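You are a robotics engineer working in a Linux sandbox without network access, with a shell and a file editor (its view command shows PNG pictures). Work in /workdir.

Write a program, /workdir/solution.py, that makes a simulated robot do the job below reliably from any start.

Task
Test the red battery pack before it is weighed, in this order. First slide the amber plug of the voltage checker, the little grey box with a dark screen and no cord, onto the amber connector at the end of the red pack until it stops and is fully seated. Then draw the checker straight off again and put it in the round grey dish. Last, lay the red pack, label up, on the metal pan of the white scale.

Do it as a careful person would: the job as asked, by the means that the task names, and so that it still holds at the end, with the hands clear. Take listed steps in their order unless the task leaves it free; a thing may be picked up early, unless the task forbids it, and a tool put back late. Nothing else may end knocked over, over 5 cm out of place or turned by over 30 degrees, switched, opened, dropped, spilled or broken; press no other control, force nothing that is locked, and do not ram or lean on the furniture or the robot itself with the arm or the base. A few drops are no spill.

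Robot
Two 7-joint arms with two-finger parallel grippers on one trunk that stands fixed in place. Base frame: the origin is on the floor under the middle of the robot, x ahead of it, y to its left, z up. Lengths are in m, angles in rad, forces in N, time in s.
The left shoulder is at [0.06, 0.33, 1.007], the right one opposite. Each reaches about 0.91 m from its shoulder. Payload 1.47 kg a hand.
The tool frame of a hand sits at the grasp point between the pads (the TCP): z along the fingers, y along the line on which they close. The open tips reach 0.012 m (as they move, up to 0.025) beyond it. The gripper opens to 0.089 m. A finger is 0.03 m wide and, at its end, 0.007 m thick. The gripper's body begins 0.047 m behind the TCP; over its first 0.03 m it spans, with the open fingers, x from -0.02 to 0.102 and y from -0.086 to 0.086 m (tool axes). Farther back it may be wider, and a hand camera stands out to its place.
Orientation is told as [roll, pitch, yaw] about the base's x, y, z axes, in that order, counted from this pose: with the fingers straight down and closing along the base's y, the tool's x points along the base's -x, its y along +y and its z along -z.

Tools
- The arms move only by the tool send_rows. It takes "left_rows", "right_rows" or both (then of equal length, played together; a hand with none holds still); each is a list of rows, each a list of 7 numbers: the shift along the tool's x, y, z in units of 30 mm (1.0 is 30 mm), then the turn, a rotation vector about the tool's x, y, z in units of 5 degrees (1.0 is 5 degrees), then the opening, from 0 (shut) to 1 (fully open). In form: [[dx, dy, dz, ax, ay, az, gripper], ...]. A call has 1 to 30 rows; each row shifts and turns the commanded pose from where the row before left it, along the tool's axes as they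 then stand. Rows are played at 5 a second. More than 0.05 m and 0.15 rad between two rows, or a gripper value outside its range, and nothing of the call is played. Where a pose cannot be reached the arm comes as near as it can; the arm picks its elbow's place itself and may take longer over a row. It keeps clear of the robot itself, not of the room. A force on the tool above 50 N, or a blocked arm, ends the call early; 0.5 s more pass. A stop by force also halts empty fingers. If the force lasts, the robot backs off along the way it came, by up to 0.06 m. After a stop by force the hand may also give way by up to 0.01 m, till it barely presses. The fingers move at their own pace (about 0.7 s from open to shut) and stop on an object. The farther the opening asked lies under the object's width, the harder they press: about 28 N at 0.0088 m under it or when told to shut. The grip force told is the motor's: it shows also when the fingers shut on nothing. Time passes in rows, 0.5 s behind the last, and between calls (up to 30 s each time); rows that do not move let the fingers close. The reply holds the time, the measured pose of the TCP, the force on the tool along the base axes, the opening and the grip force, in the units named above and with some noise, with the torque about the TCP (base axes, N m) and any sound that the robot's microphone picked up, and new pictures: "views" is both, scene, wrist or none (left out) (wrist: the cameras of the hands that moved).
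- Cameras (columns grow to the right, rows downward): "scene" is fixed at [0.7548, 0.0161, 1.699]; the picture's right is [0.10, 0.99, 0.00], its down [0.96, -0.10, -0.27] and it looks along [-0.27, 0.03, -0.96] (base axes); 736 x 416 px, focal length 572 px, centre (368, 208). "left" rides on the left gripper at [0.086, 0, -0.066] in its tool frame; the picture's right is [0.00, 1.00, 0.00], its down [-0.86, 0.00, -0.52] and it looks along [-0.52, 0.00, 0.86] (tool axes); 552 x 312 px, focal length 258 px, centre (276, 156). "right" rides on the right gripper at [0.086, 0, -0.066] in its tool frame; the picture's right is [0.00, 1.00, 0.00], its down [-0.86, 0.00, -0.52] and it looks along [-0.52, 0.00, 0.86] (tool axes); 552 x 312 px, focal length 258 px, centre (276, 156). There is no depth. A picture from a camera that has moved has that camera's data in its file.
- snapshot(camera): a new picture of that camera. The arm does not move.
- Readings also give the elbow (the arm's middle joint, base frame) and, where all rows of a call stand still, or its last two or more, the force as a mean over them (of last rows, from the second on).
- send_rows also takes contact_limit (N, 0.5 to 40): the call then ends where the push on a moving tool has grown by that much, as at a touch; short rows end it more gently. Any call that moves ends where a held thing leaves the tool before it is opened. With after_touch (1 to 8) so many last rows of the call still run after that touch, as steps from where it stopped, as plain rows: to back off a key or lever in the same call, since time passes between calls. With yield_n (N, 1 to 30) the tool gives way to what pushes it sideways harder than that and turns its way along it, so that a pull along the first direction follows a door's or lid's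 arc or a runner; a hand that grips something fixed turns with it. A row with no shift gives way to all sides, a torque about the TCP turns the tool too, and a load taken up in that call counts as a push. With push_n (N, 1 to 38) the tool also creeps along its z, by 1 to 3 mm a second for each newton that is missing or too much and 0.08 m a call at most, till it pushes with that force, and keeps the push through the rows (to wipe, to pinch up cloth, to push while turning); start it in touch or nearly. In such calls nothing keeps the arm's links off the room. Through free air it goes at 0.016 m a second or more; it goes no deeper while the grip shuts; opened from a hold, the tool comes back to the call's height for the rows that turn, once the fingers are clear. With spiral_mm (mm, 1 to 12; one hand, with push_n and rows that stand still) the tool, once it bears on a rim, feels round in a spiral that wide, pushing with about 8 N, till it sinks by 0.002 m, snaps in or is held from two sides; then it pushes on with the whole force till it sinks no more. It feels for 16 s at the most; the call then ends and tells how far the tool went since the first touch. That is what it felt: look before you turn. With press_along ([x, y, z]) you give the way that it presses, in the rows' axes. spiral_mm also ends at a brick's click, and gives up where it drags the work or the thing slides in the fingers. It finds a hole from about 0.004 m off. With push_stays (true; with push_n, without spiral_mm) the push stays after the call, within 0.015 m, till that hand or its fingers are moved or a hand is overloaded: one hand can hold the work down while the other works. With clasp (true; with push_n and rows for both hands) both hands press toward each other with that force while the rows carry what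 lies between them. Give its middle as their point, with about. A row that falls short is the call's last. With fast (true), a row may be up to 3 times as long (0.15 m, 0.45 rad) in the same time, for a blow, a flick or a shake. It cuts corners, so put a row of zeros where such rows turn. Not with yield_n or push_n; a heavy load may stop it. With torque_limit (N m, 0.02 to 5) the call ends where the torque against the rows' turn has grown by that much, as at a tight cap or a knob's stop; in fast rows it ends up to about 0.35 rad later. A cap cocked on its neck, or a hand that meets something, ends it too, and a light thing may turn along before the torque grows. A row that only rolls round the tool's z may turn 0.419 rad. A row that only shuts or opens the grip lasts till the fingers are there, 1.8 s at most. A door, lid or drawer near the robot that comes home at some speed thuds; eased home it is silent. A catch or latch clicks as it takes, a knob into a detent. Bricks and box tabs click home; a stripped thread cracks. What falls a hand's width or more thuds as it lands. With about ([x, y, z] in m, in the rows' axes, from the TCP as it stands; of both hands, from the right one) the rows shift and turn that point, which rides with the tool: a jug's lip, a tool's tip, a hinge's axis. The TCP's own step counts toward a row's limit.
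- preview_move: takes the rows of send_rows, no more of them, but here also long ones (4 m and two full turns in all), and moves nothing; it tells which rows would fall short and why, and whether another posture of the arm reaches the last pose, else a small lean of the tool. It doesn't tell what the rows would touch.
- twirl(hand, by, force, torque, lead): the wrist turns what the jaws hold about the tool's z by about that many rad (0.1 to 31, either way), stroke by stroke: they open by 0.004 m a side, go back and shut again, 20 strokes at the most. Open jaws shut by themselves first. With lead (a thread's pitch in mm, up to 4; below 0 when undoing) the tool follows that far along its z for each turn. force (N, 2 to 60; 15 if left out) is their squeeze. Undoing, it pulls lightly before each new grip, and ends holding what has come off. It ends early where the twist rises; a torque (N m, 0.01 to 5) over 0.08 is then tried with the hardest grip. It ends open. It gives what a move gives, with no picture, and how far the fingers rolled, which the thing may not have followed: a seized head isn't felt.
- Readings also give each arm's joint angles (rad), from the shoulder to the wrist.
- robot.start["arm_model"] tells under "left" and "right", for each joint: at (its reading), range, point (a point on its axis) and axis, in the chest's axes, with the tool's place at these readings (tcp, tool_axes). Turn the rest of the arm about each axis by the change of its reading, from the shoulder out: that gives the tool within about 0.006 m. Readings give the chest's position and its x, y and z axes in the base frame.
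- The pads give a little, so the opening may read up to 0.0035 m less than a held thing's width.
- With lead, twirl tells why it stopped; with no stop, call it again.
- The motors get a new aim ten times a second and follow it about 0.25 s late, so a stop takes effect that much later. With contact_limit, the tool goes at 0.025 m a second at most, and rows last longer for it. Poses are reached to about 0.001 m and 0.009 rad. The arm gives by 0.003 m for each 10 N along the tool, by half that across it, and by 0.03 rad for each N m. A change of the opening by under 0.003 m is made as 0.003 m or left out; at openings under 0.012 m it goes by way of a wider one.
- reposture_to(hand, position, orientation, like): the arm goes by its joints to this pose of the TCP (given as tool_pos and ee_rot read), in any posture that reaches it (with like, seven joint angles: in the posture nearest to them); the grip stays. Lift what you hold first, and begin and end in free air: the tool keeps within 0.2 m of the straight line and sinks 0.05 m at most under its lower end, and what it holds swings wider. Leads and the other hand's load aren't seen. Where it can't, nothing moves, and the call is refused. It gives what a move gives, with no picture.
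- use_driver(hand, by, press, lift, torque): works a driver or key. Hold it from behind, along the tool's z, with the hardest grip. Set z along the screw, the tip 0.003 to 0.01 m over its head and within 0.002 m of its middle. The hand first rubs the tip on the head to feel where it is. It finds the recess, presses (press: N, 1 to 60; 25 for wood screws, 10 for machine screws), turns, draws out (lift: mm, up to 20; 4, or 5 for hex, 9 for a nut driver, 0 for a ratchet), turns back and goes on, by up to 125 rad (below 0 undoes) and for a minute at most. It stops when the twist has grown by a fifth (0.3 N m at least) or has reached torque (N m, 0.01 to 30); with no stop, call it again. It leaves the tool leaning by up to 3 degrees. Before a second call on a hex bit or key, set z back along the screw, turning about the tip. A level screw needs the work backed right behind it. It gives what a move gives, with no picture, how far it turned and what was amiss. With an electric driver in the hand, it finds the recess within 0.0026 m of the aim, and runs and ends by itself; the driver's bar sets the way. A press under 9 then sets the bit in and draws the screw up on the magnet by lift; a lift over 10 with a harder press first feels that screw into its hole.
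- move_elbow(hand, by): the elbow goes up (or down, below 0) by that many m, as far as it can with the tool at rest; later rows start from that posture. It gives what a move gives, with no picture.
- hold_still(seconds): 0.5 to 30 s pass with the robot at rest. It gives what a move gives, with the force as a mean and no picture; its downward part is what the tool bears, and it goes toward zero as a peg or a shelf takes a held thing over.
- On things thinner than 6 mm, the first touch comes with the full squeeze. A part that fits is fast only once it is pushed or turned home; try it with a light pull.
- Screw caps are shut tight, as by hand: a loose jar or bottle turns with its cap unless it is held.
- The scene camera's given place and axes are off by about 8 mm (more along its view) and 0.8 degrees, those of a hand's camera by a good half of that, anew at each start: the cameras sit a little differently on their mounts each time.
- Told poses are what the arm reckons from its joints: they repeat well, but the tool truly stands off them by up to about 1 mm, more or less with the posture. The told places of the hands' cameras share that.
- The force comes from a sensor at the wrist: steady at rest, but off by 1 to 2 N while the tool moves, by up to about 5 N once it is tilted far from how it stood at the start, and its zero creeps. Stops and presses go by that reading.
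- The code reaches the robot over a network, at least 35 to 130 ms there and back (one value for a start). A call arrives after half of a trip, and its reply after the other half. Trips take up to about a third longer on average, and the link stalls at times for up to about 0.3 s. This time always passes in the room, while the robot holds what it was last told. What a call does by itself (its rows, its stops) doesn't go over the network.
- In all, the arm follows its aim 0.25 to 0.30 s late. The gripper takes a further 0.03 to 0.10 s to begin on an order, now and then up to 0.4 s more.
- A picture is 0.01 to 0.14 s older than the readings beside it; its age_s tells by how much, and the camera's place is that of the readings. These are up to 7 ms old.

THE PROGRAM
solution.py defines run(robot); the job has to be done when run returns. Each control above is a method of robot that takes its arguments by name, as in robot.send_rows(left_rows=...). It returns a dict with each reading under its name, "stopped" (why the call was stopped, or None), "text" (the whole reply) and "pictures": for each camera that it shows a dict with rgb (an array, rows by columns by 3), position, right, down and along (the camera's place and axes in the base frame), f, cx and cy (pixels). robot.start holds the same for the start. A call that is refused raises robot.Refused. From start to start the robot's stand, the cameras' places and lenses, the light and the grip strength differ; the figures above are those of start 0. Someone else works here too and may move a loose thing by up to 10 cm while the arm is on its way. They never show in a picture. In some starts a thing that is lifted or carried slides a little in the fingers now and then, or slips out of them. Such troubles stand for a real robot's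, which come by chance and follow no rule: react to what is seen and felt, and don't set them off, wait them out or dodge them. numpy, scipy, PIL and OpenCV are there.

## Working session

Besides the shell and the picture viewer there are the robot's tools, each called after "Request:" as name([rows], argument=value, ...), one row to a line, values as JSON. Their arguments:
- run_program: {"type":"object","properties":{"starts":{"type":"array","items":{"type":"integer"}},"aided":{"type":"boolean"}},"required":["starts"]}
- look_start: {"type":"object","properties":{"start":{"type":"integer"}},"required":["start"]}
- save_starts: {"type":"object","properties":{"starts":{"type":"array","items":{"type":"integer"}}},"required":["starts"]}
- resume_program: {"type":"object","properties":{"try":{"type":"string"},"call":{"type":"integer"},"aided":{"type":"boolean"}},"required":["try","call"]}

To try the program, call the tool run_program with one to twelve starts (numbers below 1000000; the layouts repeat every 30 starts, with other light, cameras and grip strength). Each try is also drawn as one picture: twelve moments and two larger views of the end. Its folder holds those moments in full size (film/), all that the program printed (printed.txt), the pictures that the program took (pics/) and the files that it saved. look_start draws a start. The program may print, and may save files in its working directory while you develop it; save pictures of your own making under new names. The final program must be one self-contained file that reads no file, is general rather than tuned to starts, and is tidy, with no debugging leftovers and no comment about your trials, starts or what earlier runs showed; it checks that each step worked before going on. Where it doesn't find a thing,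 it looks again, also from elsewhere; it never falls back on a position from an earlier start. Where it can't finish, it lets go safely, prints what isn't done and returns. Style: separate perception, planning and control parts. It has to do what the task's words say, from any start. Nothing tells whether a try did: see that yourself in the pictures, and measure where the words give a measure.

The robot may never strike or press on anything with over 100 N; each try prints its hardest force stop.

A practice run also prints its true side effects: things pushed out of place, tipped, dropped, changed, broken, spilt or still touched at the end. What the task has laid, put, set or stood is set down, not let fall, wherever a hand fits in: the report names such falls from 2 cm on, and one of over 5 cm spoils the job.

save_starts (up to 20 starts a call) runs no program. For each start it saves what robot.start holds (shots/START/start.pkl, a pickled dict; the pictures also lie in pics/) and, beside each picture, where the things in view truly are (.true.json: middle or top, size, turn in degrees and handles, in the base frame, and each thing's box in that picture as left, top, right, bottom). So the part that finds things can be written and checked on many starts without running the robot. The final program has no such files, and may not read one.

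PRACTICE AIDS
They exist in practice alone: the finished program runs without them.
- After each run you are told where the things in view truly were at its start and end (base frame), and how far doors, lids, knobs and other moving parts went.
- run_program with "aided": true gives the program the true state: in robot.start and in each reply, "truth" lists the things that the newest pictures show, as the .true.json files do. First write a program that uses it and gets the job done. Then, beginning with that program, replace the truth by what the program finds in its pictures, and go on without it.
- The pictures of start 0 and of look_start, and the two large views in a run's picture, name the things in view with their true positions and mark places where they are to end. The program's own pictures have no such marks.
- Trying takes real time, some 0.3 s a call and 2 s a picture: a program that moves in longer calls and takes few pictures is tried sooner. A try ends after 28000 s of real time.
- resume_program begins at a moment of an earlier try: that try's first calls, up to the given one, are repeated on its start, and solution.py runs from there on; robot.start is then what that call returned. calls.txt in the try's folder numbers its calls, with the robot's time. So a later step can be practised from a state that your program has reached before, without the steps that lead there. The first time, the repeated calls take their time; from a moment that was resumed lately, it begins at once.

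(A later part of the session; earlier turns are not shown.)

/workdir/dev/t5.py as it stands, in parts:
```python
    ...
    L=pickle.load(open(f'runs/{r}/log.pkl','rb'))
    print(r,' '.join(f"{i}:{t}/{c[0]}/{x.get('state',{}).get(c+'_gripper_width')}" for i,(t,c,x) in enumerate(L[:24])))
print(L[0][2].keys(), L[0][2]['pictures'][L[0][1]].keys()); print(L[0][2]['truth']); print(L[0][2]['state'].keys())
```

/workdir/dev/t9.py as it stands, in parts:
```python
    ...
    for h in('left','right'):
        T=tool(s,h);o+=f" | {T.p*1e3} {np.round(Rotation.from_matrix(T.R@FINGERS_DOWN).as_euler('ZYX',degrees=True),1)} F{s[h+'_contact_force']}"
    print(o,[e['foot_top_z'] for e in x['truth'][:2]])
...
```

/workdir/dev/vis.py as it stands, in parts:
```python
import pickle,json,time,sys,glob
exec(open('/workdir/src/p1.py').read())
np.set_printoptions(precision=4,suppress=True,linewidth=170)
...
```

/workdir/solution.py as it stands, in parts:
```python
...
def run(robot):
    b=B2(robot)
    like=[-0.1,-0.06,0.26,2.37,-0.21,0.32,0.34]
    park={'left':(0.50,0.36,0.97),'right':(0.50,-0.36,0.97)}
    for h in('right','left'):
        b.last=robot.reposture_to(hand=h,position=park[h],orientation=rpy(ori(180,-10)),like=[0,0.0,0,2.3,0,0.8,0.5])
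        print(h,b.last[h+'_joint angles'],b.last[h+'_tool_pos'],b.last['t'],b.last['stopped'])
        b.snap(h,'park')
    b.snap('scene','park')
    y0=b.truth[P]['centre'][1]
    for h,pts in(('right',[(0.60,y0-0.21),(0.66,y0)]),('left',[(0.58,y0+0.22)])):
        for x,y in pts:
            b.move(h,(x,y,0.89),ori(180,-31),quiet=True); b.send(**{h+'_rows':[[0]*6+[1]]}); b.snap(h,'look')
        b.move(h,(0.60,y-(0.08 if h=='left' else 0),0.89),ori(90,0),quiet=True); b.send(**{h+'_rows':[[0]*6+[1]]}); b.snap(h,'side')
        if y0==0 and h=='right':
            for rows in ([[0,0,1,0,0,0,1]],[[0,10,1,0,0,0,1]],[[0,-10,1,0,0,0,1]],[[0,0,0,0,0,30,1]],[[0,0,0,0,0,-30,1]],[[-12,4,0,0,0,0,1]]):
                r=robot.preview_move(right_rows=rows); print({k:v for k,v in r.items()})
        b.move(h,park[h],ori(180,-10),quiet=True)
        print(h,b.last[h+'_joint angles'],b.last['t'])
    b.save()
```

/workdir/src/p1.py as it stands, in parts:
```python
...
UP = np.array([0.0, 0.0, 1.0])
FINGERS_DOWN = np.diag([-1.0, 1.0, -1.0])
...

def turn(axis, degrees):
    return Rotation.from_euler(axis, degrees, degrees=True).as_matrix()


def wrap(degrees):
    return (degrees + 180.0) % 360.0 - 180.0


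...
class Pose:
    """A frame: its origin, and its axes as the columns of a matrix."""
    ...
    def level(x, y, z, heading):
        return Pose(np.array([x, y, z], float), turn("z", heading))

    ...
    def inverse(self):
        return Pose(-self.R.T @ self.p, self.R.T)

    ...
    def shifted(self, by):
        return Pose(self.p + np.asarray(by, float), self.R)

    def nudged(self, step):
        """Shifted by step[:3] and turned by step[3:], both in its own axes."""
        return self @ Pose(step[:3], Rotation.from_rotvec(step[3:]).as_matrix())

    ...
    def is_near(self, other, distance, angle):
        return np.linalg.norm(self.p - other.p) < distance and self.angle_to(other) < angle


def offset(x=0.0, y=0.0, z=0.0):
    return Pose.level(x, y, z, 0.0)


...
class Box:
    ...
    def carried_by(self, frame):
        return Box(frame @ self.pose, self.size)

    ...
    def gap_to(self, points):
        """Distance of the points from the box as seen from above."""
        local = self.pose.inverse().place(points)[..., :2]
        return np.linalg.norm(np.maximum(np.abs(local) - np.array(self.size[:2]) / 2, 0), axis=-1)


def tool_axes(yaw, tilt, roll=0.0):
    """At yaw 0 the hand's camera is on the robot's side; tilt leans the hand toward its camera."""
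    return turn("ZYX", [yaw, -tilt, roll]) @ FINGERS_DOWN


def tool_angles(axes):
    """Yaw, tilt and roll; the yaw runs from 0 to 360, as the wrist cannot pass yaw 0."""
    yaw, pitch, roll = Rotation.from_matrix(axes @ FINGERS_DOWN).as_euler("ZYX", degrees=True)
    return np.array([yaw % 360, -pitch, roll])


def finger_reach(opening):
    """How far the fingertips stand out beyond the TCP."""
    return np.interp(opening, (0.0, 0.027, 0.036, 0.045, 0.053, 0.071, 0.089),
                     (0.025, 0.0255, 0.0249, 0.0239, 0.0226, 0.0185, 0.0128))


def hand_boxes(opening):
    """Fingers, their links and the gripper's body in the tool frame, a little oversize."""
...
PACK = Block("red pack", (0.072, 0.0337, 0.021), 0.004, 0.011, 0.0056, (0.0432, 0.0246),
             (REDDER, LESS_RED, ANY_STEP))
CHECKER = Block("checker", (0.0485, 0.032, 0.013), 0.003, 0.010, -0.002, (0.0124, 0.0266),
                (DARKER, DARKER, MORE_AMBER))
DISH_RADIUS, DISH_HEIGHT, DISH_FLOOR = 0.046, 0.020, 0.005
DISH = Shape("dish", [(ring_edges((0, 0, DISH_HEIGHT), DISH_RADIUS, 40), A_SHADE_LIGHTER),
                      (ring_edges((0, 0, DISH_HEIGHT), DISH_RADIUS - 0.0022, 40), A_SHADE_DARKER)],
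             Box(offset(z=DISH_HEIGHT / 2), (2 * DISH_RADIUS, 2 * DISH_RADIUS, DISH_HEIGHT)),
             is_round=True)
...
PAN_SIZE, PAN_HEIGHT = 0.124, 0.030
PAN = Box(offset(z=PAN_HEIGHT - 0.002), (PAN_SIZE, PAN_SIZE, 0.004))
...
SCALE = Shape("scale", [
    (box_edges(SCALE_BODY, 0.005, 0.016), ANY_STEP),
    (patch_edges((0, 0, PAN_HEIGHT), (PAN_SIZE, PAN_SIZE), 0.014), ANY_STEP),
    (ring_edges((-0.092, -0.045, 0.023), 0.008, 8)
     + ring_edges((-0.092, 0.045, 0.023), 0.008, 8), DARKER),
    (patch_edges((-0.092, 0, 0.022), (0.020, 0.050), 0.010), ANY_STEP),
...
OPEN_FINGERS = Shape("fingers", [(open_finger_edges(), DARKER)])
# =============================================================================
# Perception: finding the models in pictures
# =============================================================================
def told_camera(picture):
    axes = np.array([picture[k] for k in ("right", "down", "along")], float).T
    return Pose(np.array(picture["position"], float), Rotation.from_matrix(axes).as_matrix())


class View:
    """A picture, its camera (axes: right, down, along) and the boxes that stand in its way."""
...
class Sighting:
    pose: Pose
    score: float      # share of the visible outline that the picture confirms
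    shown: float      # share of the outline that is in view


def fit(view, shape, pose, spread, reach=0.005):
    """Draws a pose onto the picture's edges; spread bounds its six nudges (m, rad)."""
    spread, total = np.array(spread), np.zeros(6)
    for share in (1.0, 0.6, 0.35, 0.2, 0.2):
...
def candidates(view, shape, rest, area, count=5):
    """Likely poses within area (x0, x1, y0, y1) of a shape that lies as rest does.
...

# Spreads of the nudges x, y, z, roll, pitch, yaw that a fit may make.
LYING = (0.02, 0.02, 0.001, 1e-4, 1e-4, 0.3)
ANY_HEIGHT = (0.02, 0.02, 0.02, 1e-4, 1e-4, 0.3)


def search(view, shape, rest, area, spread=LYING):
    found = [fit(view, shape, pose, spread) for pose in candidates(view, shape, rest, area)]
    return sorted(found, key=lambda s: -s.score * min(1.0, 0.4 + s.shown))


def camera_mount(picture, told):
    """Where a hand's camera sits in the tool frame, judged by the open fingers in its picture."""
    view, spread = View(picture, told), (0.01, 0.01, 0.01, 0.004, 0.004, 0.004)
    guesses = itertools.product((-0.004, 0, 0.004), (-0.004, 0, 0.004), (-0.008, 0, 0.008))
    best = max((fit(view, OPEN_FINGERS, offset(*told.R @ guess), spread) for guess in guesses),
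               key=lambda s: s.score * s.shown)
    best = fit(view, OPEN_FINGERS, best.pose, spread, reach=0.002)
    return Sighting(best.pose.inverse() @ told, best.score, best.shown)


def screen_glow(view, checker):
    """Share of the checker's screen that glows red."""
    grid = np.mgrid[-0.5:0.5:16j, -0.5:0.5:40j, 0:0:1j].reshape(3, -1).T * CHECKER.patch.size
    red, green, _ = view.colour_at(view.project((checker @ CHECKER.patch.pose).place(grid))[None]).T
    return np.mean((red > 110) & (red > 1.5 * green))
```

```bash
cd /workdir; python - <<'E'
s=open('src/p1.py').read()
s=s.replace('''    shown: float      # share of the outline that is in view
''','''    shown: float      # share of the outline that is in view

    @property
    def merit(self):
        return self.score * min(1.0, 0.5 + self.shown)
''')
a=s.index("# Spreads of the nudges");b=s.index("def camera_mount")
s=s[:a]+'''# Spreads of the nudges x, y, z, roll, pitch, yaw that a fit may make.
LYING = (0.02, 0.02, 1e-5, 1e-5, 1e-5, 0.3)
ANY_HEIGHT = (0.02, 0.02, 0.02, 1e-5, 1e-5, 0.3)
IN_FINGERS = (0.005, 0.0005, 0.002, 1e-5, 0.05, 0.005)
SHIFTED = (0.003, 0.003, 1e-5, 1e-5, 1e-5, 0.003)


def best_of(sightings):
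    return max(sightings, key=lambda s: s.merit, default=Sighting(None, 0.0, 0.0))


def search(view, shape, rest, area, spread):
    return best_of(fit(view, shape, pose, spread) for pose in candidates(view, shape, rest, area))


'''+s[b:]
s=s.replace('''    best = max((fit(view, OPEN_FINGERS, offset(*told.R @ guess), spread) for guess in guesses),
               key=lambda s: s.score * s.shown)
''','''    best = best_of(fit(view, OPEN_FINGERS, offset(*told.R @ guess), spread) for guess in guesses)
''')
open('src/p1.py','w').write(s)
E
cat > src/p2.py <<'E'


# =============================================================================
# Perception: what is known of the bench
# =============================================================================

USUAL_BENCH_HEIGHT = 0.75
WORK_AREA = (0.40, 0.95, -0.55, 0.55)
CONVINCING = 0.55


def area_round(point, reach):
    return point[0] - reach, point[0] + reach, point[1] - reach, point[1] + reach


class World:
    """Where the things are, kept up to date from the cameras and the hands' readings."""

    def __init__(self, robot, arms):
        self.robot, self.arms = robot, arms
        self.bench = USUAL_BENCH_HEIGHT
        self.places = {}
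        self.told_mounts = {
            arm: arm.pose.inverse() @ told_camera(robot.start["pictures"][arm.side]) for arm in arms}
        self.mounts = {}

    def pose(self, shape):
        for arm in self.arms:
            if arm.load is shape:
                return arm.pose @ arm.grasp
        return self.places.get(shape)

    def bounds(self, shape):
        return shape.bounds.carried_by(self.pose(shape))

    def support(self, point):
        """Height of what a loose thing at this point lies on."""
        if SCALE in self.places and PAN.carried_by(self.places[SCALE]).gap_to(point) == 0:
            return self.bench + PAN_HEIGHT
        if DISH in self.places and flat_distance(point, self.places[DISH].p) < DISH_RADIUS / 2:
            return self.bench + DISH_FLOOR
        return self.bench

    def laid_flat(self, shape, pose):
        height = self.support(pose.p) if isinstance(shape, Block) else self.bench
        return Pose.level(*pose.p[:2], height, pose.heading)

    def snapshot(self, camera):
        return self.robot.snapshot(camera=camera)["pictures"][camera]

    def obstacles(self, shape):
        boxes = []
        for arm in self.arms:
            boxes += [box.carried_by(arm.pose) for box in hand_boxes(arm.width)]
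            if arm.load not in (None, shape):
                boxes += [box.carried_by(self.pose(arm.load)) for box in arm.load.solids]
        return boxes

    def view(self, arm, picture, shape):
        return View(picture, arm.pose @ self.mounts[arm], self.obstacles(shape))

    def calibrate(self, arm, picture):
        """Sets the camera's mount once, from a picture that shows the open fingers well."""
        if arm not in self.mounts:
            mount = camera_mount(picture, self.told_mounts[arm])
            if mount.merit > 0.75:
                self.mounts[arm] = mount.pose
        return arm in self.mounts

    def glimpse(self, shapes):
        """Rough places from the scene camera, of those shapes that it shows."""
        picture, rough = self.snapshot("scene"), {}
        view = View(picture, told_camera(picture), self.obstacles(None))
        for shape in shapes:
            seen = search(view, shape, offset(z=self.bench), WORK_AREA, LYING)
            if seen.merit > 0.45:
                rough[shape] = seen.pose.p
        return rough

    def spot(self, view, shape, centre):
        """Searches the view round centre for the shape, and notes where it lies."""
        levels = [self.bench] + [self.bench + PAN_HEIGHT] * isinstance(shape, Block)
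        seen = best_of(search(view, shape, offset(z=z), area_round(centre, 0.15), ANY_HEIGHT)
                       for z in levels)
        if seen.merit < CONVINCING:
            return False
        if shape not in self.places and not isinstance(shape, Block) and seen.shown > 0.7:
            self.bench = np.mean([seen.pose.p[2]] + [
                self.places[other].p[2] for other in (DISH, SCALE) if other in self.places])
        return self.confirm(view, shape, seen.pose)

    def confirm(self, view, shape, near=None):
        """Whether the shape lies flat about where it is thought to; notes its exact place."""
        seen = fit(view, shape, self.laid_flat(shape, near or self.places[shape]), LYING)
        if seen.merit >= CONVINCING:
            self.places[shape] = seen.pose
        return seen.merit >= CONVINCING

    def follow_load(self, arm, picture):
        """Looks how the load sits in the fingers; tells whether it has slid."""
        view, expected = self.view(arm, picture, arm.load), self.pose(arm.load)
        seen = fit(view, arm.load, expected, IN_FINGERS, reach=0.003)
        if seen.merit < CONVINCING:
            slides = itertools.product((-0.012, -0.006, 0, 0.006, 0.012), (0, -0.005), (-0.2, 0, 0.2))
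            seen = best_of([seen] + [
                fit(view, arm.load, expected.nudged(np.array([x, 0, z, 0, pitch, 0])), IN_FINGERS)
                for x, z, pitch in slides])
        if seen.merit < 0.4 or seen.pose.is_near(expected, 0.002, 4):
            return False
        arm.grasp = arm.pose.inverse() @ seen.pose
        return True

    def plug_gap(self):
        """Distance between the tips of the checker's plug and the pack's connector."""
        tips = [self.pose(s).place((s.nose, 0, s.height / 2)) for s in (PACK, CHECKER)]
        return flat_distance(*tips)


# =============================================================================
# Planning
# =============================================================================

HOVER = 0.04             # of the fingertips over a grasp
TIP_CLEARANCE = 0.002    # of the shut fingertips over the support
TEST_TILT = 12.0         # leans the hands apart while pack and checker meet
TEST_GAP = 0.03          # between plug and connector as the two are taken up
HANDY_SPOT = np.array([0.61, -0.05])    # within easy reach of both hands


def camera_lookout(point, bench):
    """A tool pose from which the hand's camera looks straight down on the point."""
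    return Pose(np.array([point[0] - 0.04, point[1], bench + 0.14]), tool_axes(180, -31))


def lookout_points(side):
    sign = 1 if side == "left" else -1
    return [np.array([x, sign * y]) for y in (0.3, 0.1, -0.1) for x in (0.58, 0.74)]


def grasp_pose(shape, pose, support, yaw, tilt):
    """The tool pose that takes a block across its width, with the fingertips near the support."""
    axes = tool_axes(yaw, tilt)
    tip = pose.place((0.003 if shape is CHECKER else 0.0, 0.0, shape.height / 2))
    tip[2] = support + TIP_CLEARANCE + 0.0135 * abs(np.sin(np.radians(tilt)))
    return Pose(tip - finger_reach(shape.width) * axes[:, 2], axes)


def carrying_grips(pose):
    """(turn from the block's heading, tilt), the most upright first."""
    turns = sorted((0, 180), key=lambda t: abs(wrap(pose.heading + t - 180)))
    return [(t, tilt) for tilt in (0, -8, 8, -16, 16, -24, -32, -40)
            for t in turns if abs(wrap(pose.heading + t - 180)) < 125]


def facing(pack, gap):
    """The checker's pose with its plug in line with the pack's connector, gap away."""
    return pack @ Pose.level(PACK.nose + gap + CHECKER.nose, 0, (PACK.height - CHECKER.height) / 2, 180)


def test_place(world):
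    """A place for the pack, connector to the left, with room for both hands and the checker."""
    nearest = min(world.bounds(shape).pose.p[0] for shape in (DISH, SCALE))
    options = []
    for x, y in itertools.product(nearest + np.arange(0, 0.09, 0.01), np.arange(-0.3, 0.2, 0.01)):
        place = Pose.level(x, y, world.bench, 90)
        checker = facing(place, TEST_GAP)
        line = np.linspace(place.place((-0.02, 0, 0)), checker.place((-0.02, 0, 0)), 6)
        room = min(world.bounds(DISH).gap_to(line).min(), world.bounds(SCALE).gap_to(line).min(),
                   world.bounds(PACK).gap_to(checker.p))
        options.append((flat_distance(place.p, HANDY_SPOT) + 10 * max(0, 0.06 - room), place))
    return min(options, key=lambda option: option[0])[1]


def carry_height(world, shape, goal):
    """Height of the load's foot that just clears what lies along the way."""
    start = world.pose(shape)
    way, sweep = np.linspace(start.p, goal.p, 30), np.hypot(shape.nose, shape.width / 2) + 0.005
    tops = [world.pose(other).p[2] + other.bounds.size[2] for other in (PACK, CHECKER, DISH, SCALE)
            if other is not shape and world.bounds(other).gap_to(way).min() < sweep]
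    return max(tops + [world.support(start.p), goal.p[2]]) + 0.010


def centred_on(world, shape, holder):
    """The block's pose in the middle of the dish or the pan, heading as it does now."""
    centre, heading = world.pose(holder).p, world.pose(shape).heading
    middle = Pose.level(*centre[:2], world.support(centre), heading)
    return middle @ offset(-0.0033 if shape is CHECKER else -0.0055)


def rests_on(world, shape, holder):
    pose, centre = world.pose(shape), world.pose(holder).p
    return flat_distance(pose.p, centre) < (0.012 if holder is DISH else 0.03)


# =============================================================================
# Control
# =============================================================================

FULL_OPENING = 0.089
PARKING_POSTURE = [0.0, 0.0, 0.0, 2.3, 0.0, 0.8, 0.5]


class Setback(Exception):
    """A step went wrong in a way that a fresh attempt may mend."""


class Link:
    """Sends rows to the robot and keeps its newest readings."""

    def __init__(self, robot):
        self.robot, self.readings = robot, robot.start

    def send(self, rows, **options):
        """Plays rows, given by arm. Tells whether the call ended at a touch."""
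        self.readings = self.robot.send_rows(
            **{f"{arm.side}_rows": own for arm, own in rows.items()}, **options)
        for arm in rows:
            if arm.load and not arm.has_load():
                raise Setback(f"the {arm.load.name} slipped out of the fingers")
        stopped = self.readings["stopped"]
        if stopped and "contact_limit" not in options:
            raise Setback(f"a move was stopped: {stopped}")
        return bool(stopped)


class Arm:
    def __init__(self, link, side):
        self.link, self.side = link, side
        self.opening = FULL_OPENING
        self.load = None     # the shape in the fingers
        self.grasp = None    # its pose in the tool frame

    def reading(self, name):
        return np.array(self.link.readings[f"{self.side}_{name}"], float)

    @property
    def pose(self):
        turned = Rotation.from_euler("xyz", self.reading("ee_rot")).as_matrix()
        return Pose(self.reading("tool_pos"), turned @ FINGERS_DOWN)

    @property
    def width(self):
        return float(self.reading("gripper_width"))

    @property
    def force(self):
        return self.reading("contact_force")

    def has_load(self):
        return self.load is not None and abs(self.width - self.load.width) < 0.004

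    def row(self, step=offset()):
        turned = np.degrees(Rotation.from_matrix(step.R).as_rotvec())
        return np.r_[step.p / 0.03, turned / 5, self.opening / FULL_OPENING].tolist()

    def rows_through(self, poses, stride, swing=7.0):
        """Rows from the present pose through the given ones, in straight lines."""
        rows, at = [], self.pose
        for goal in poses:
            first, last = (np.r_[pose.p, tool_angles(pose.R)] for pose in (at, goal))
            count = max(1, int(np.ceil(max(np.linalg.norm((last - first)[:3]) / stride,
                                           np.abs(last - first)[3:].sum() / swing))))
            for place in np.linspace(first, last, count + 1)[1:]:
                ahead = Pose(place[:3], tool_axes(*place[3:]))
                rows.append(self.row(at.inverse() @ ahead))
                at = ahead
        return rows

    def can_reach(self, poses):
        rows = self.rows_through(poses, stride=0.5, swing=60.0)
        reply = self.link.robot.preview_move(**{f"{self.side}_rows": rows})
        return "fall short" not in reply["text"]

    def move(self, goal, stride=0.03, **options):
        """Goes to the goal, or till a touch if a contact_limit is given; tells whether it touched."""
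        rows = self.rows_through([goal], stride) + [self.row()]
        for first in range(0, len(rows), 30):
            if self.link.send({self: rows[first:first + 30]}, **options):
                return True
        if not self.pose.is_near(goal, 0.005, 2.5):
            raise Setback(f"the {self.side} hand fell short of its goal")
        return False

    def move_load(self, goal, stride=0.02):
        self.move(goal @ self.grasp.inverse(), stride)

    def rise(self, height):
        self.move(self.pose.shifted(height * UP), 0.015)

    def lower(self, depth):
        """Feels its way down by depth at the most; tells whether it touched."""
        return self.move(self.pose.shifted(-depth * UP), 0.002, contact_limit=3)

    def set_opening(self, opening):
        self.opening = min(opening, FULL_OPENING)
        self.link.send({self: [self.row()]})

    def park(self):
        sign = 1 if self.side == "left" else -1
        turned = Rotation.from_matrix(tool_axes(180, -10) @ FINGERS_DOWN).as_euler("xyz")
        self.link.readings = self.link.robot.reposture_to(
            hand=self.side, position=[0.5, sign * 0.36, 0.97], orientation=turned.tolist(),
            like=PARKING_POSTURE)


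class Squeeze:
    """Presses the two hands' loads together, or pulls them apart, along one line."""

    STEP = 0.0015

    def __init__(self, link, left, right, axis):
        self.link, self.left, self.right, self.axis = link, left, right, axis
        self.tare = left.force - right.force
        self.snapped = False

    @property
    def force(self):
        return (self.left.force - self.right.force - self.tare) @ self.axis / 2

    @property
    def span(self):
        return (self.left.pose.p - self.right.pose.p) @ self.axis

    def close_by(self, distance):
        self.link.send({arm: [arm.row(offset(*arm.pose.R.T @ self.axis * sign * distance))]
                        for arm, sign in ((self.left, -1), (self.right, 1))})
        self.snapped |= "snap" in str(self.link.readings.get("heard"))

    def press(self):
        """Presses till a little beyond the snap, or with a firm hand's force if none comes."""
        enough = 32.0
        for _ in range(40):
            self.close_by(self.STEP)
            if self.snapped:
                enough = min(enough, max(20.0, self.force + 4.0))
            if self.force >= enough:
                return

    def pull(self):
        """Pulls till the loads part; tells whether they did."""
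        start = self.span
        for _ in range(40):
            self.close_by(-self.STEP)
            if self.span > start + 0.008 or self.force < -35.0:
                break
        return self.span > start + 0.008

    def ease(self):
        for _ in range(12):
            if abs(self.force) < 2.0:
                return
            self.close_by(np.clip(-0.0004 * self.force, -0.003, 0.003))


# =============================================================================
# The job
# =============================================================================

class Job:
    ATTEMPTS = 6

    def __init__(self, robot):
        self.link = Link(robot)
        self.left, self.right = Arm(self.link, "left"), Arm(self.link, "right")
        self.arm_for = {PACK: self.right, SCALE: self.right, CHECKER: self.left, DISH: self.left}
        self.world = World(robot, (self.left, self.right))
        self.squeeze = None

    # ---- Looking ------------------------------------------------------------

    def look(self, shape):
        arm = self.arm_for[shape]
        return self.world.view(arm, self.world.snapshot(arm.side), shape)

    def look_from_above(self, shape, point):
        arm = self.arm_for[shape]
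        lookout = camera_lookout(point, self.world.bench)
        if not arm.can_reach([lookout]):
            return False
        arm.move(lookout)
        picture = self.world.snapshot(arm.side)
        return (self.world.calibrate(arm, picture)
                and self.world.spot(self.world.view(arm, picture, shape), shape, point))

    def locate(self, shape, hint):
        """Finds a thing with the empty hand's camera: at the hint, else wherever it may be."""
        if hint is not None and self.look_from_above(shape, hint):
            return
        arm = self.arm_for[shape]
        arm.park()
        points = [*self.world.glimpse([shape]).values(), *lookout_points(arm.side)]
        if not any(self.look_from_above(shape, point) for point in points):
            raise Setback(f"the {shape.name} is not to be seen")

    def survey(self):
        for arm in (self.right, self.left):
            arm.park()
        hints = self.world.glimpse(self.arm_for)
        hints.update({shape: pose.p for shape, pose in self.world.places.items()})
        for holder, block in ((SCALE, PACK), (DISH, CHECKER)):
            for shape in (holder, block):
                self.locate(shape, hints.get(shape))
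            self.arm_for[block].park()

    # ---- Taking up and setting down -----------------------------------------

    def grasp_for(self, shape, grip):
        pose = self.world.pose(shape)
        return grasp_pose(shape, pose, self.world.support(pose.p), pose.heading + grip[0], grip[1])

    def choose_grip(self, shape, goal):
        """A grip with which the arm reaches both the block and the goal, with some to spare."""
        arm, pose = self.arm_for[shape], self.world.pose(shape)
        spare = np.array([0.02, 0.0, -0.005])
        for grip in carrying_grips(pose):
            grasp = self.grasp_for(shape, grip)
            way = [grasp.shifted(HOVER * UP), grasp.shifted(spare),
                   (goal @ pose.inverse() @ grasp).shifted(spare)]
            if arm.can_reach(way):
                return grip
        return None

    def try_pick(self, shape, grip):
        """Grips the block where it is thought to lie; False if it turns out to lie elsewhere."""
        arm, world = self.arm_for[shape], self.world
        aimed = world.pose(shape)
        arm.move(self.grasp_for(shape, grip).shifted(HOVER * UP))
        view = self.look(shape)
        if not (world.confirm(view, shape) or world.spot(view, shape, aimed.p)):
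            self.locate(shape, aimed.p)
            return False
        if not world.pose(shape).is_near(aimed, 0.012, 12):
            return False

        grasp = self.grasp_for(shape, grip)
        arm.set_opening(shape.width + 0.016)
        arm.move(grasp.shifted(HOVER * UP))
        touched = arm.move(grasp, 0.004, contact_limit=4)
        if touched and arm.pose.p[2] < grasp.p[2] + 0.004:
            arm.rise(2 * TIP_CLEARANCE)
        elif touched or not world.confirm(self.look(shape), shape):
            self.withdraw(arm)
            return False

        arm.set_opening(0.0)
        if abs(arm.width - shape.width) > 0.003:
            arm.set_opening(shape.width + 0.016)
            self.withdraw(arm)
            return False
        seen = arm.pose.inverse() @ world.pose(shape)
        squared = Pose.level(0, 0, 0, tool_angles(arm.pose.R)[0] - grip[0])
        arm.load, arm.grasp = shape, Pose(seen.p * (1, 0, 1), arm.pose.R.T @ squared.R)
        return True

    def pick(self, shape, goal_for):
        """Takes the block up with a grip that also suits its goal."""
        for _ in range(5):
            grip = self.choose_grip(shape, goal_for())
            if grip is None:
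                raise Setback(f"the {shape.name} is out of reach")
            if self.try_pick(shape, grip):
                return
        raise Setback(f"the {shape.name} could not be gripped")

    def carry(self, shape, goal):
        """Brings the load over the goal."""
        arm, world = self.arm_for[shape], self.world
        height = carry_height(world, shape, goal)
        arm.rise(max(0.0, height - world.pose(shape).p[2]))
        arm.move_load(goal.shifted((height - goal.p[2]) * UP))

    def set_down(self, shape, height):
        """Lowers the load till it rests; False, and back up, if that is not at the given height."""
        arm = self.arm_for[shape]
        start = arm.pose
        touched = arm.lower(self.world.pose(shape).p[2] - height + 0.006)
        if touched and self.world.pose(shape).p[2] < height + 0.005:
            self.let_go(arm)
            return True
        arm.move(start, 0.01)
        return False

    def let_go(self, arm):
        shape = arm.load
        self.world.places[shape] = self.world.laid_flat(shape, self.world.pose(shape))
        arm.load = None
        arm.set_opening(shape.width + 0.007)
        self.withdraw(arm)

    def withdraw(self, arm):
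        arm.rise(HOVER)
        arm.set_opening(FULL_OPENING)

    def shift(self, shape, place):
        """Moves a block to another place on the bench."""
        arm = self.arm_for[shape]
        self.pick(shape, lambda: place)
        self.carry(shape, place)
        if self.world.follow_load(arm, self.world.snapshot(arm.side)):
            self.carry(shape, place)
        if not self.set_down(shape, place.p[2]):
            raise Setback(f"the {shape.name} did not come to rest on the bench")

    def hold_at(self, shape, place):
        """Holds the block from behind as it lies flat at about this place."""
        for _ in range(5):
            if not self.world.pose(shape).is_near(place, 0.012, 6):
                self.shift(shape, place)
            if self.try_pick(shape, (0, TEST_TILT)):
                return
        raise Setback(f"the {shape.name} could not be held for the test")

    def deliver(self, shape, holder):
        """Sets the block down in the middle of the dish or the pan, and looks that it lies there."""
        arm, world = self.arm_for[shape], self.world
        if arm.load is None and not rests_on(world, shape, holder):
            self.pick(shape, lambda: centred_on(world, shape, holder))
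        for _ in range(6):
            if arm.load is None:
                break
            goal = centred_on(world, shape, holder)
            self.carry(shape, goal)
            picture = world.snapshot(arm.side)
            slid = world.follow_load(arm, picture)
            view = world.view(arm, picture, holder)
            if not (world.confirm(view, holder) or world.spot(view, holder, goal.p)):
                raise Setback(f"the {holder.name} is not where it was")
            goal = centred_on(world, shape, holder)
            if not slid and flat_distance(goal.p, world.pose(shape).p) < (0.001 if holder is DISH else 0.005):
                self.set_down(shape, goal.p[2])
        if arm.load is not None:
            raise Setback(f"the {shape.name} could not be set down")
        for seen in (holder, shape):
            self.locate(seen, world.pose(holder).p)
        if not rests_on(world, shape, holder):
            raise Setback(f"the {shape.name} does not lie where it should")
        arm.park()

    # ---- The steps of the task ----------------------------------------------

    def plug_in(self):
        world, left = self.world, self.left
        if world.plug_gap() < 0.005:
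            self.draw_off()
            raise Setback("the plug sat on the connector only in part")
        place = test_place(world)
        self.shift(CHECKER, world.laid_flat(CHECKER, facing(place, TEST_GAP)))
        left.park()
        self.hold_at(PACK, place)
        self.hold_at(CHECKER, world.laid_flat(CHECKER, facing(world.pose(PACK), TEST_GAP)))
        self.line_up()

        self.squeeze = Squeeze(self.link, left, self.right, world.pose(PACK).R[:, 0])
        self.squeeze.press()
        glow = screen_glow(self.look(CHECKER), world.pose(CHECKER))
        self.squeeze.ease()
        print(f"Plug pressed home: snap {self.squeeze.snapped}, screen glow {glow:.2f}")
        if not (self.squeeze.snapped or glow > 0.04):
            self.draw_off()
            raise Setback("the plug did not seat")

    def line_up(self):
        """Brings the plug close before the connector, as the left camera sees the two."""
        world, left = self.world, self.left
        left.rise((PACK.height - CHECKER.height) / 2)
        pack = world.pose(PACK)
        for gap in (0.02, 0.012, 0.012):
            left.move_load(facing(pack, gap), 0.005)
            picture = world.snapshot("left")
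            if world.follow_load(left, picture):
                raise Setback("the checker slid in the fingers")
            seen = fit(world.view(left, picture, PACK), PACK, pack, SHIFTED, reach=0.003)
            if seen.score > CONVINCING:
                pack = seen.pose
        left.move_load(facing(pack, 0.005), 0.003)

    def draw_off(self):
        world = self.world
        if self.squeeze is None and world.plug_gap() < 0.005:
            for shape in (PACK, CHECKER):
                if not any(self.try_pick(shape, (0, TEST_TILT)) for _ in range(3)):
                    raise Setback(f"the {shape.name} could not be held")
            self.squeeze = Squeeze(self.link, self.left, self.right, world.pose(PACK).R[:, 0])
        if self.squeeze is not None:
            if not self.squeeze.pull():
                raise Setback("the plug did not come off")
            axis, self.squeeze = self.squeeze.axis, None
            self.left.move(self.left.pose.shifted(0.015 * axis), 0.005)
            for arm in (self.left, self.right):
                world.follow_load(arm, world.snapshot(arm.side))
        if world.plug_gap() < 0.005:
            raise Setback("the plug is still on the connector")

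    def stow_checker(self):
        self.deliver(CHECKER, DISH)

    def weigh_pack(self):
        self.deliver(PACK, SCALE)

    # ---- Recovery -----------------------------------------------------------

    def clear_hands(self):
        """Sets down whatever is held and lifts both hands off the bench."""
        world, arms = self.world, (self.left, self.right)
        for arm in arms:
            if arm.load and not arm.has_load():
                world.places[arm.load] = world.laid_flat(arm.load, world.pose(arm.load))
                arm.load = None
        if self.squeeze:
            self.squeeze.ease()
        joined, self.squeeze = self.squeeze is not None, None
        for arm in arms:
            if arm.load:
                if not joined:
                    arm.lower(world.pose(arm.load).p[2] - world.bench + 0.006)
                self.let_go(arm)
            elif arm.pose.p[2] < world.bench + 0.1:
                self.withdraw(arm)

    def attempt(self, step):
        """Runs a step, and after each setback clears the hands, looks round and runs it again."""
        for number in range(self.ATTEMPTS):
            try:
                if number or not self.world.places:
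                    self.clear_hands()
                    self.survey()
                step()
                return True
            except (Setback, self.link.robot.Refused) as trouble:
                print(f"Setback: {trouble}")
        return False

    def give_up(self):
        for measure in (self.clear_hands, self.clear_hands, self.left.park, self.right.park):
            try:
                measure()
            except (Setback, self.link.robot.Refused) as trouble:
                print(f"While letting go: {trouble}")


def run(robot):
    job = Job(robot)
    steps = [("seat the checker's plug on the pack's connector", job.plug_in),
             ("draw the checker off again", job.draw_off),
             ("put the checker in the dish", job.stow_checker),
             ("lay the pack on the scale's pan", job.weigh_pack)]
    for number, (_, step) in enumerate(steps):
        if not job.attempt(step):
            job.give_up()
            print("Not done: " + "; ".join(task for task, _ in steps[number:]) + ".")
            return
    print("Done: the pack is tested and on the pan, and the checker is in the dish.")
E
python - <<'E'
s=open('/workdir/src/p1.py').read()
s=s.replace('''def turn(axis''','''def flat_distance(a, b):
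    return np.linalg.norm(a[:2] - b[:2])


def turn(axis''')
open('/workdir/src/p1.py','w').write(s)
E
cat > dev/trace.py <<'E'


# ---- development tracing (not part of the final program) ----
import pickle as _pk, time as _tm
np.set_printoptions(precision=4, suppress=True, linewidth=200)
_LOG=[]; _VIEWS=[]; _T=open('trace.txt','w'); _S={'t':0,'truth':{}}
def _say(*a): print(f"{_S['t']:6.1f}",*a,file=_T,flush=True)
def _ps(p):
    if p is None: return 'None'
    a=Rotation.from_matrix(p.R).as_euler('ZYX',degrees=True); return f"({p.p[0]*1e3:.1f} {p.p[1]*1e3:.1f} {p.p[2]*1e3:.1f} h{a[0]:.1f} p{a[1]:.1f} r{a[2]:.1f})"
_N={'red battery pack':(PACK,.0055),'voltage checker':(CHECKER,.005),'grey parts dish':(DISH,0),'bench scale':(SCALE,-.024)}
def _err(shape,p):
    for n,(sh,o) in _N.items():
        if sh is shape and n in _S['truth'] and p is not None:
            t=_S['truth'][n]; d=p.place((o,0,0))-(*t['centre'][:2],t['foot_top_z'][0]); return f"err {np.round(d*1e3,1)} tilt{t['tilt']} yaw{t['yaw']}"
    return ''
class _Proxy:
    def __init__(s,r): s._r=r; s.start=r.start; s.Refused=r.Refused
    def __getattr__(s,n):
        def f(**k):
            try: r=getattr(s._r,n)(**k)
            except s._r.Refused as e: _say('REFUSED',n,e); raise
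            _LOG.append((n,k,{a:b for a,b in r.items() if a not in('text','truth')} if n!='preview_move' else {'text':r['text']}))
            if 't' in r: _S['t']=r['t']
            if n=='snapshot':
                _S['truth']={e['name']:e for e in r.get('truth') or [] if e['name'] in _N}; _LOG[-1][2]['truth']=_S['truth']
            if n=='preview_move' and 'fall short' in r['text']: _say('  preview',r['text'][:170])
            if r.get('stopped') or r.get('heard'): _say('  #',len(_LOG),n,'stopped:',(r.get('stopped') or '')[:150],'heard:',r.get('heard'))
            return r
        return f
def _wrap(cls,name,after=None):
    f=getattr(cls,name)
    def g(self,*a,**k):
        if not after: _say('#',len(_LOG),name,*[getattr(x,'name',None) or getattr(x,'side',None) or (_ps(x) if isinstance(x,Pose) else '' if callable(x) else x) for x in a])
        r=f(self,*a,**k)
        if after: after(self,r,*a)
        return r
    setattr(cls,name,g)
_fit=fit; _last=[]
def fit(view,shape,pose,spread,reach=0.005):
    r=_fit(view,shape,pose,spread,reach); _last.append((view,shape,pose,r)); return r
def _report(tag,best=False):
    if not _last: _say('   ',tag,'no fits'); return
    v,sh,p0,r=max(_last,key=lambda x:x[3].merit) if best else _last[-1]
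    n=len(_last); _last.clear(); shot=max(i for i,e in enumerate(_LOG) if e[0]=='snapshot')
    d=p0.inverse()@r.pose
    _VIEWS.append(dict(tag=tag,shape=sh.name,shot=shot,camera=(v.camera.p,v.camera.R),boxes=[(b.pose.p,b.pose.R,b.size) for b in v.obstacles],start=(p0.p,p0.R),pose=(r.pose.p,r.pose.R),score=r.score,shown=r.shown))
    _say(f'    v{len(_VIEWS)-1}',tag,sh.name,f'n{n} s{r.score:.2f} sh{r.shown:.2f}',_ps(r.pose),'d',_ps(d),_err(sh,r.pose))
for _n in('survey','locate','try_pick','carry','set_down','shift','hold_at','deliver','plug_in','line_up','draw_off','clear_hands','give_up'): _wrap(Job,_n)
exec(open('/workdir/dev/hooks.py').read())
_run=run; _print=print
def print(*a,**k):
    _print(*a,**k)
    if 'file' not in k: _say('PRINT',*a)
def run(robot):
    try: _run(_Proxy(robot))
    finally:
        _say('END'); _pk.dump(dict(start=dict(robot.start),log=_LOG,views=_VIEWS),open('log.pkl','wb'))
E
cat > dev/hooks.py <<'E'
_wrap(World,'confirm',lambda s,r,*a:_report(f'confirm {r}'))
_wrap(World,'follow_load',lambda s,r,*a:_report(f'follow {r}',True))
_wrap(World,'spot',lambda s,r,*a:_report(f'spot {r}',True) if _last else _say('    bench',round(s.bench,4)))
_wrap(World,'calibrate',lambda s,r,*a:_report(f'calib {r}') if _last else 0)
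_wrap(World,'glimpse',lambda s,r,*a:(_last.clear(),_say('    glimpse',{k.name:v[:2] for k,v in r.items()})))
_wrap(Arm,'move_load',lambda s,r,*a:_report('lineup') if _last else 0)
_wrap(Squeeze,'close_by',lambda s,r,d:_say(f'      sq {d*1e3:.1f} F{s.force:.1f} span {s.span*1e3:.1f}',s.left.force,s.right.force))
E
cat > dev/build.sh <<'E'
cd /workdir
if [ "$1" = final ]; then cat src/p1.py src/p2.py > solution.py; else cat src/p1.py src/p2.py dev/trace.py > solution.py; fi
python -m py_compile solution.py && wc -l solution.py
E
sh dev/build.sh
```

```text
1164 solution.py
```

Request:
run_program(starts=[1], aided=true)

```text
start 1: the program ran to its end; ended at 294 s after 240 calls; force stops 0; side effects: none; picture: runs/012_start1/film.png
truly, at the start (base frame, m): red battery pack middle [0.711, -0.1, 0.76], turned -90.0 degrees; voltage checker middle [0.621, 0.07, 0.756], turned -90.0 degrees; grey parts dish middle [0.59, 0.17, 0.76], turned -90.0 degrees; scale pan top [0.664, -0.31, 0.78], turned -90.0 degrees; scale power button middle [0.572, -0.265, 0.772], slid to -0.0 (shut 0.0, open 0.002); tare button middle [0.572, -0.355, 0.772], slid to -0.0 (shut 0.0, open 0.002); bench scale middle [0.64, -0.31, 0.761], turned -90.0 degrees; scale pan middle [0.664, -0.31, 0.778], slid to 0.0001 (shut -0.001, open 0.004)
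truly, at the end (base frame, m): red battery pack middle [0.664, -0.311, 0.791], turned 180.0 degrees; voltage checker middle [0.59, 0.168, 0.758], turned -180.0 degrees; grey parts dish middle [0.591, 0.17, 0.76], turned -90.0 degrees; scale pan top [0.664, -0.31, 0.78], turned -90.0 degrees; tare button middle [0.572, -0.355, 0.772], slid to -0.0 (shut 0.0, open 0.002); scale power button middle [0.572, -0.265, 0.772], slid to -0.0 (shut 0.0, open 0.002); bench scale middle [0.64, -0.31, 0.761], turned -90.0 degrees; scale pan middle [0.664, -0.31, 0.778], slid to 0.0003 (shut -0.001, open 0.004)
truly, parts that move: scale power button slides from 0 (shut) to 2 (open) mm: -0 at the start, -0 to -0 on the way, -0 at the end; tare button slides from 0 (shut) to 2 (open) mm: -0 at the start, -0 to -0 on the way, -0 at the end; scale pan slides from -1 (shut) to 4 (open) mm: 0.1 at the start, 0.1 to 0.5 on the way, 0.3 at the end; pliers handle turns from 0 (shut) to 35 (open) degrees: -0 at the start, -0 to -0 on the way, -0 at the end
Plug pressed home: snap True, screen glow 0.19
Setback: the dish is not where it was
Setback: the red pack could not be set down
Done: the pack is tested and on the pan, and the checker is in the dish.
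```

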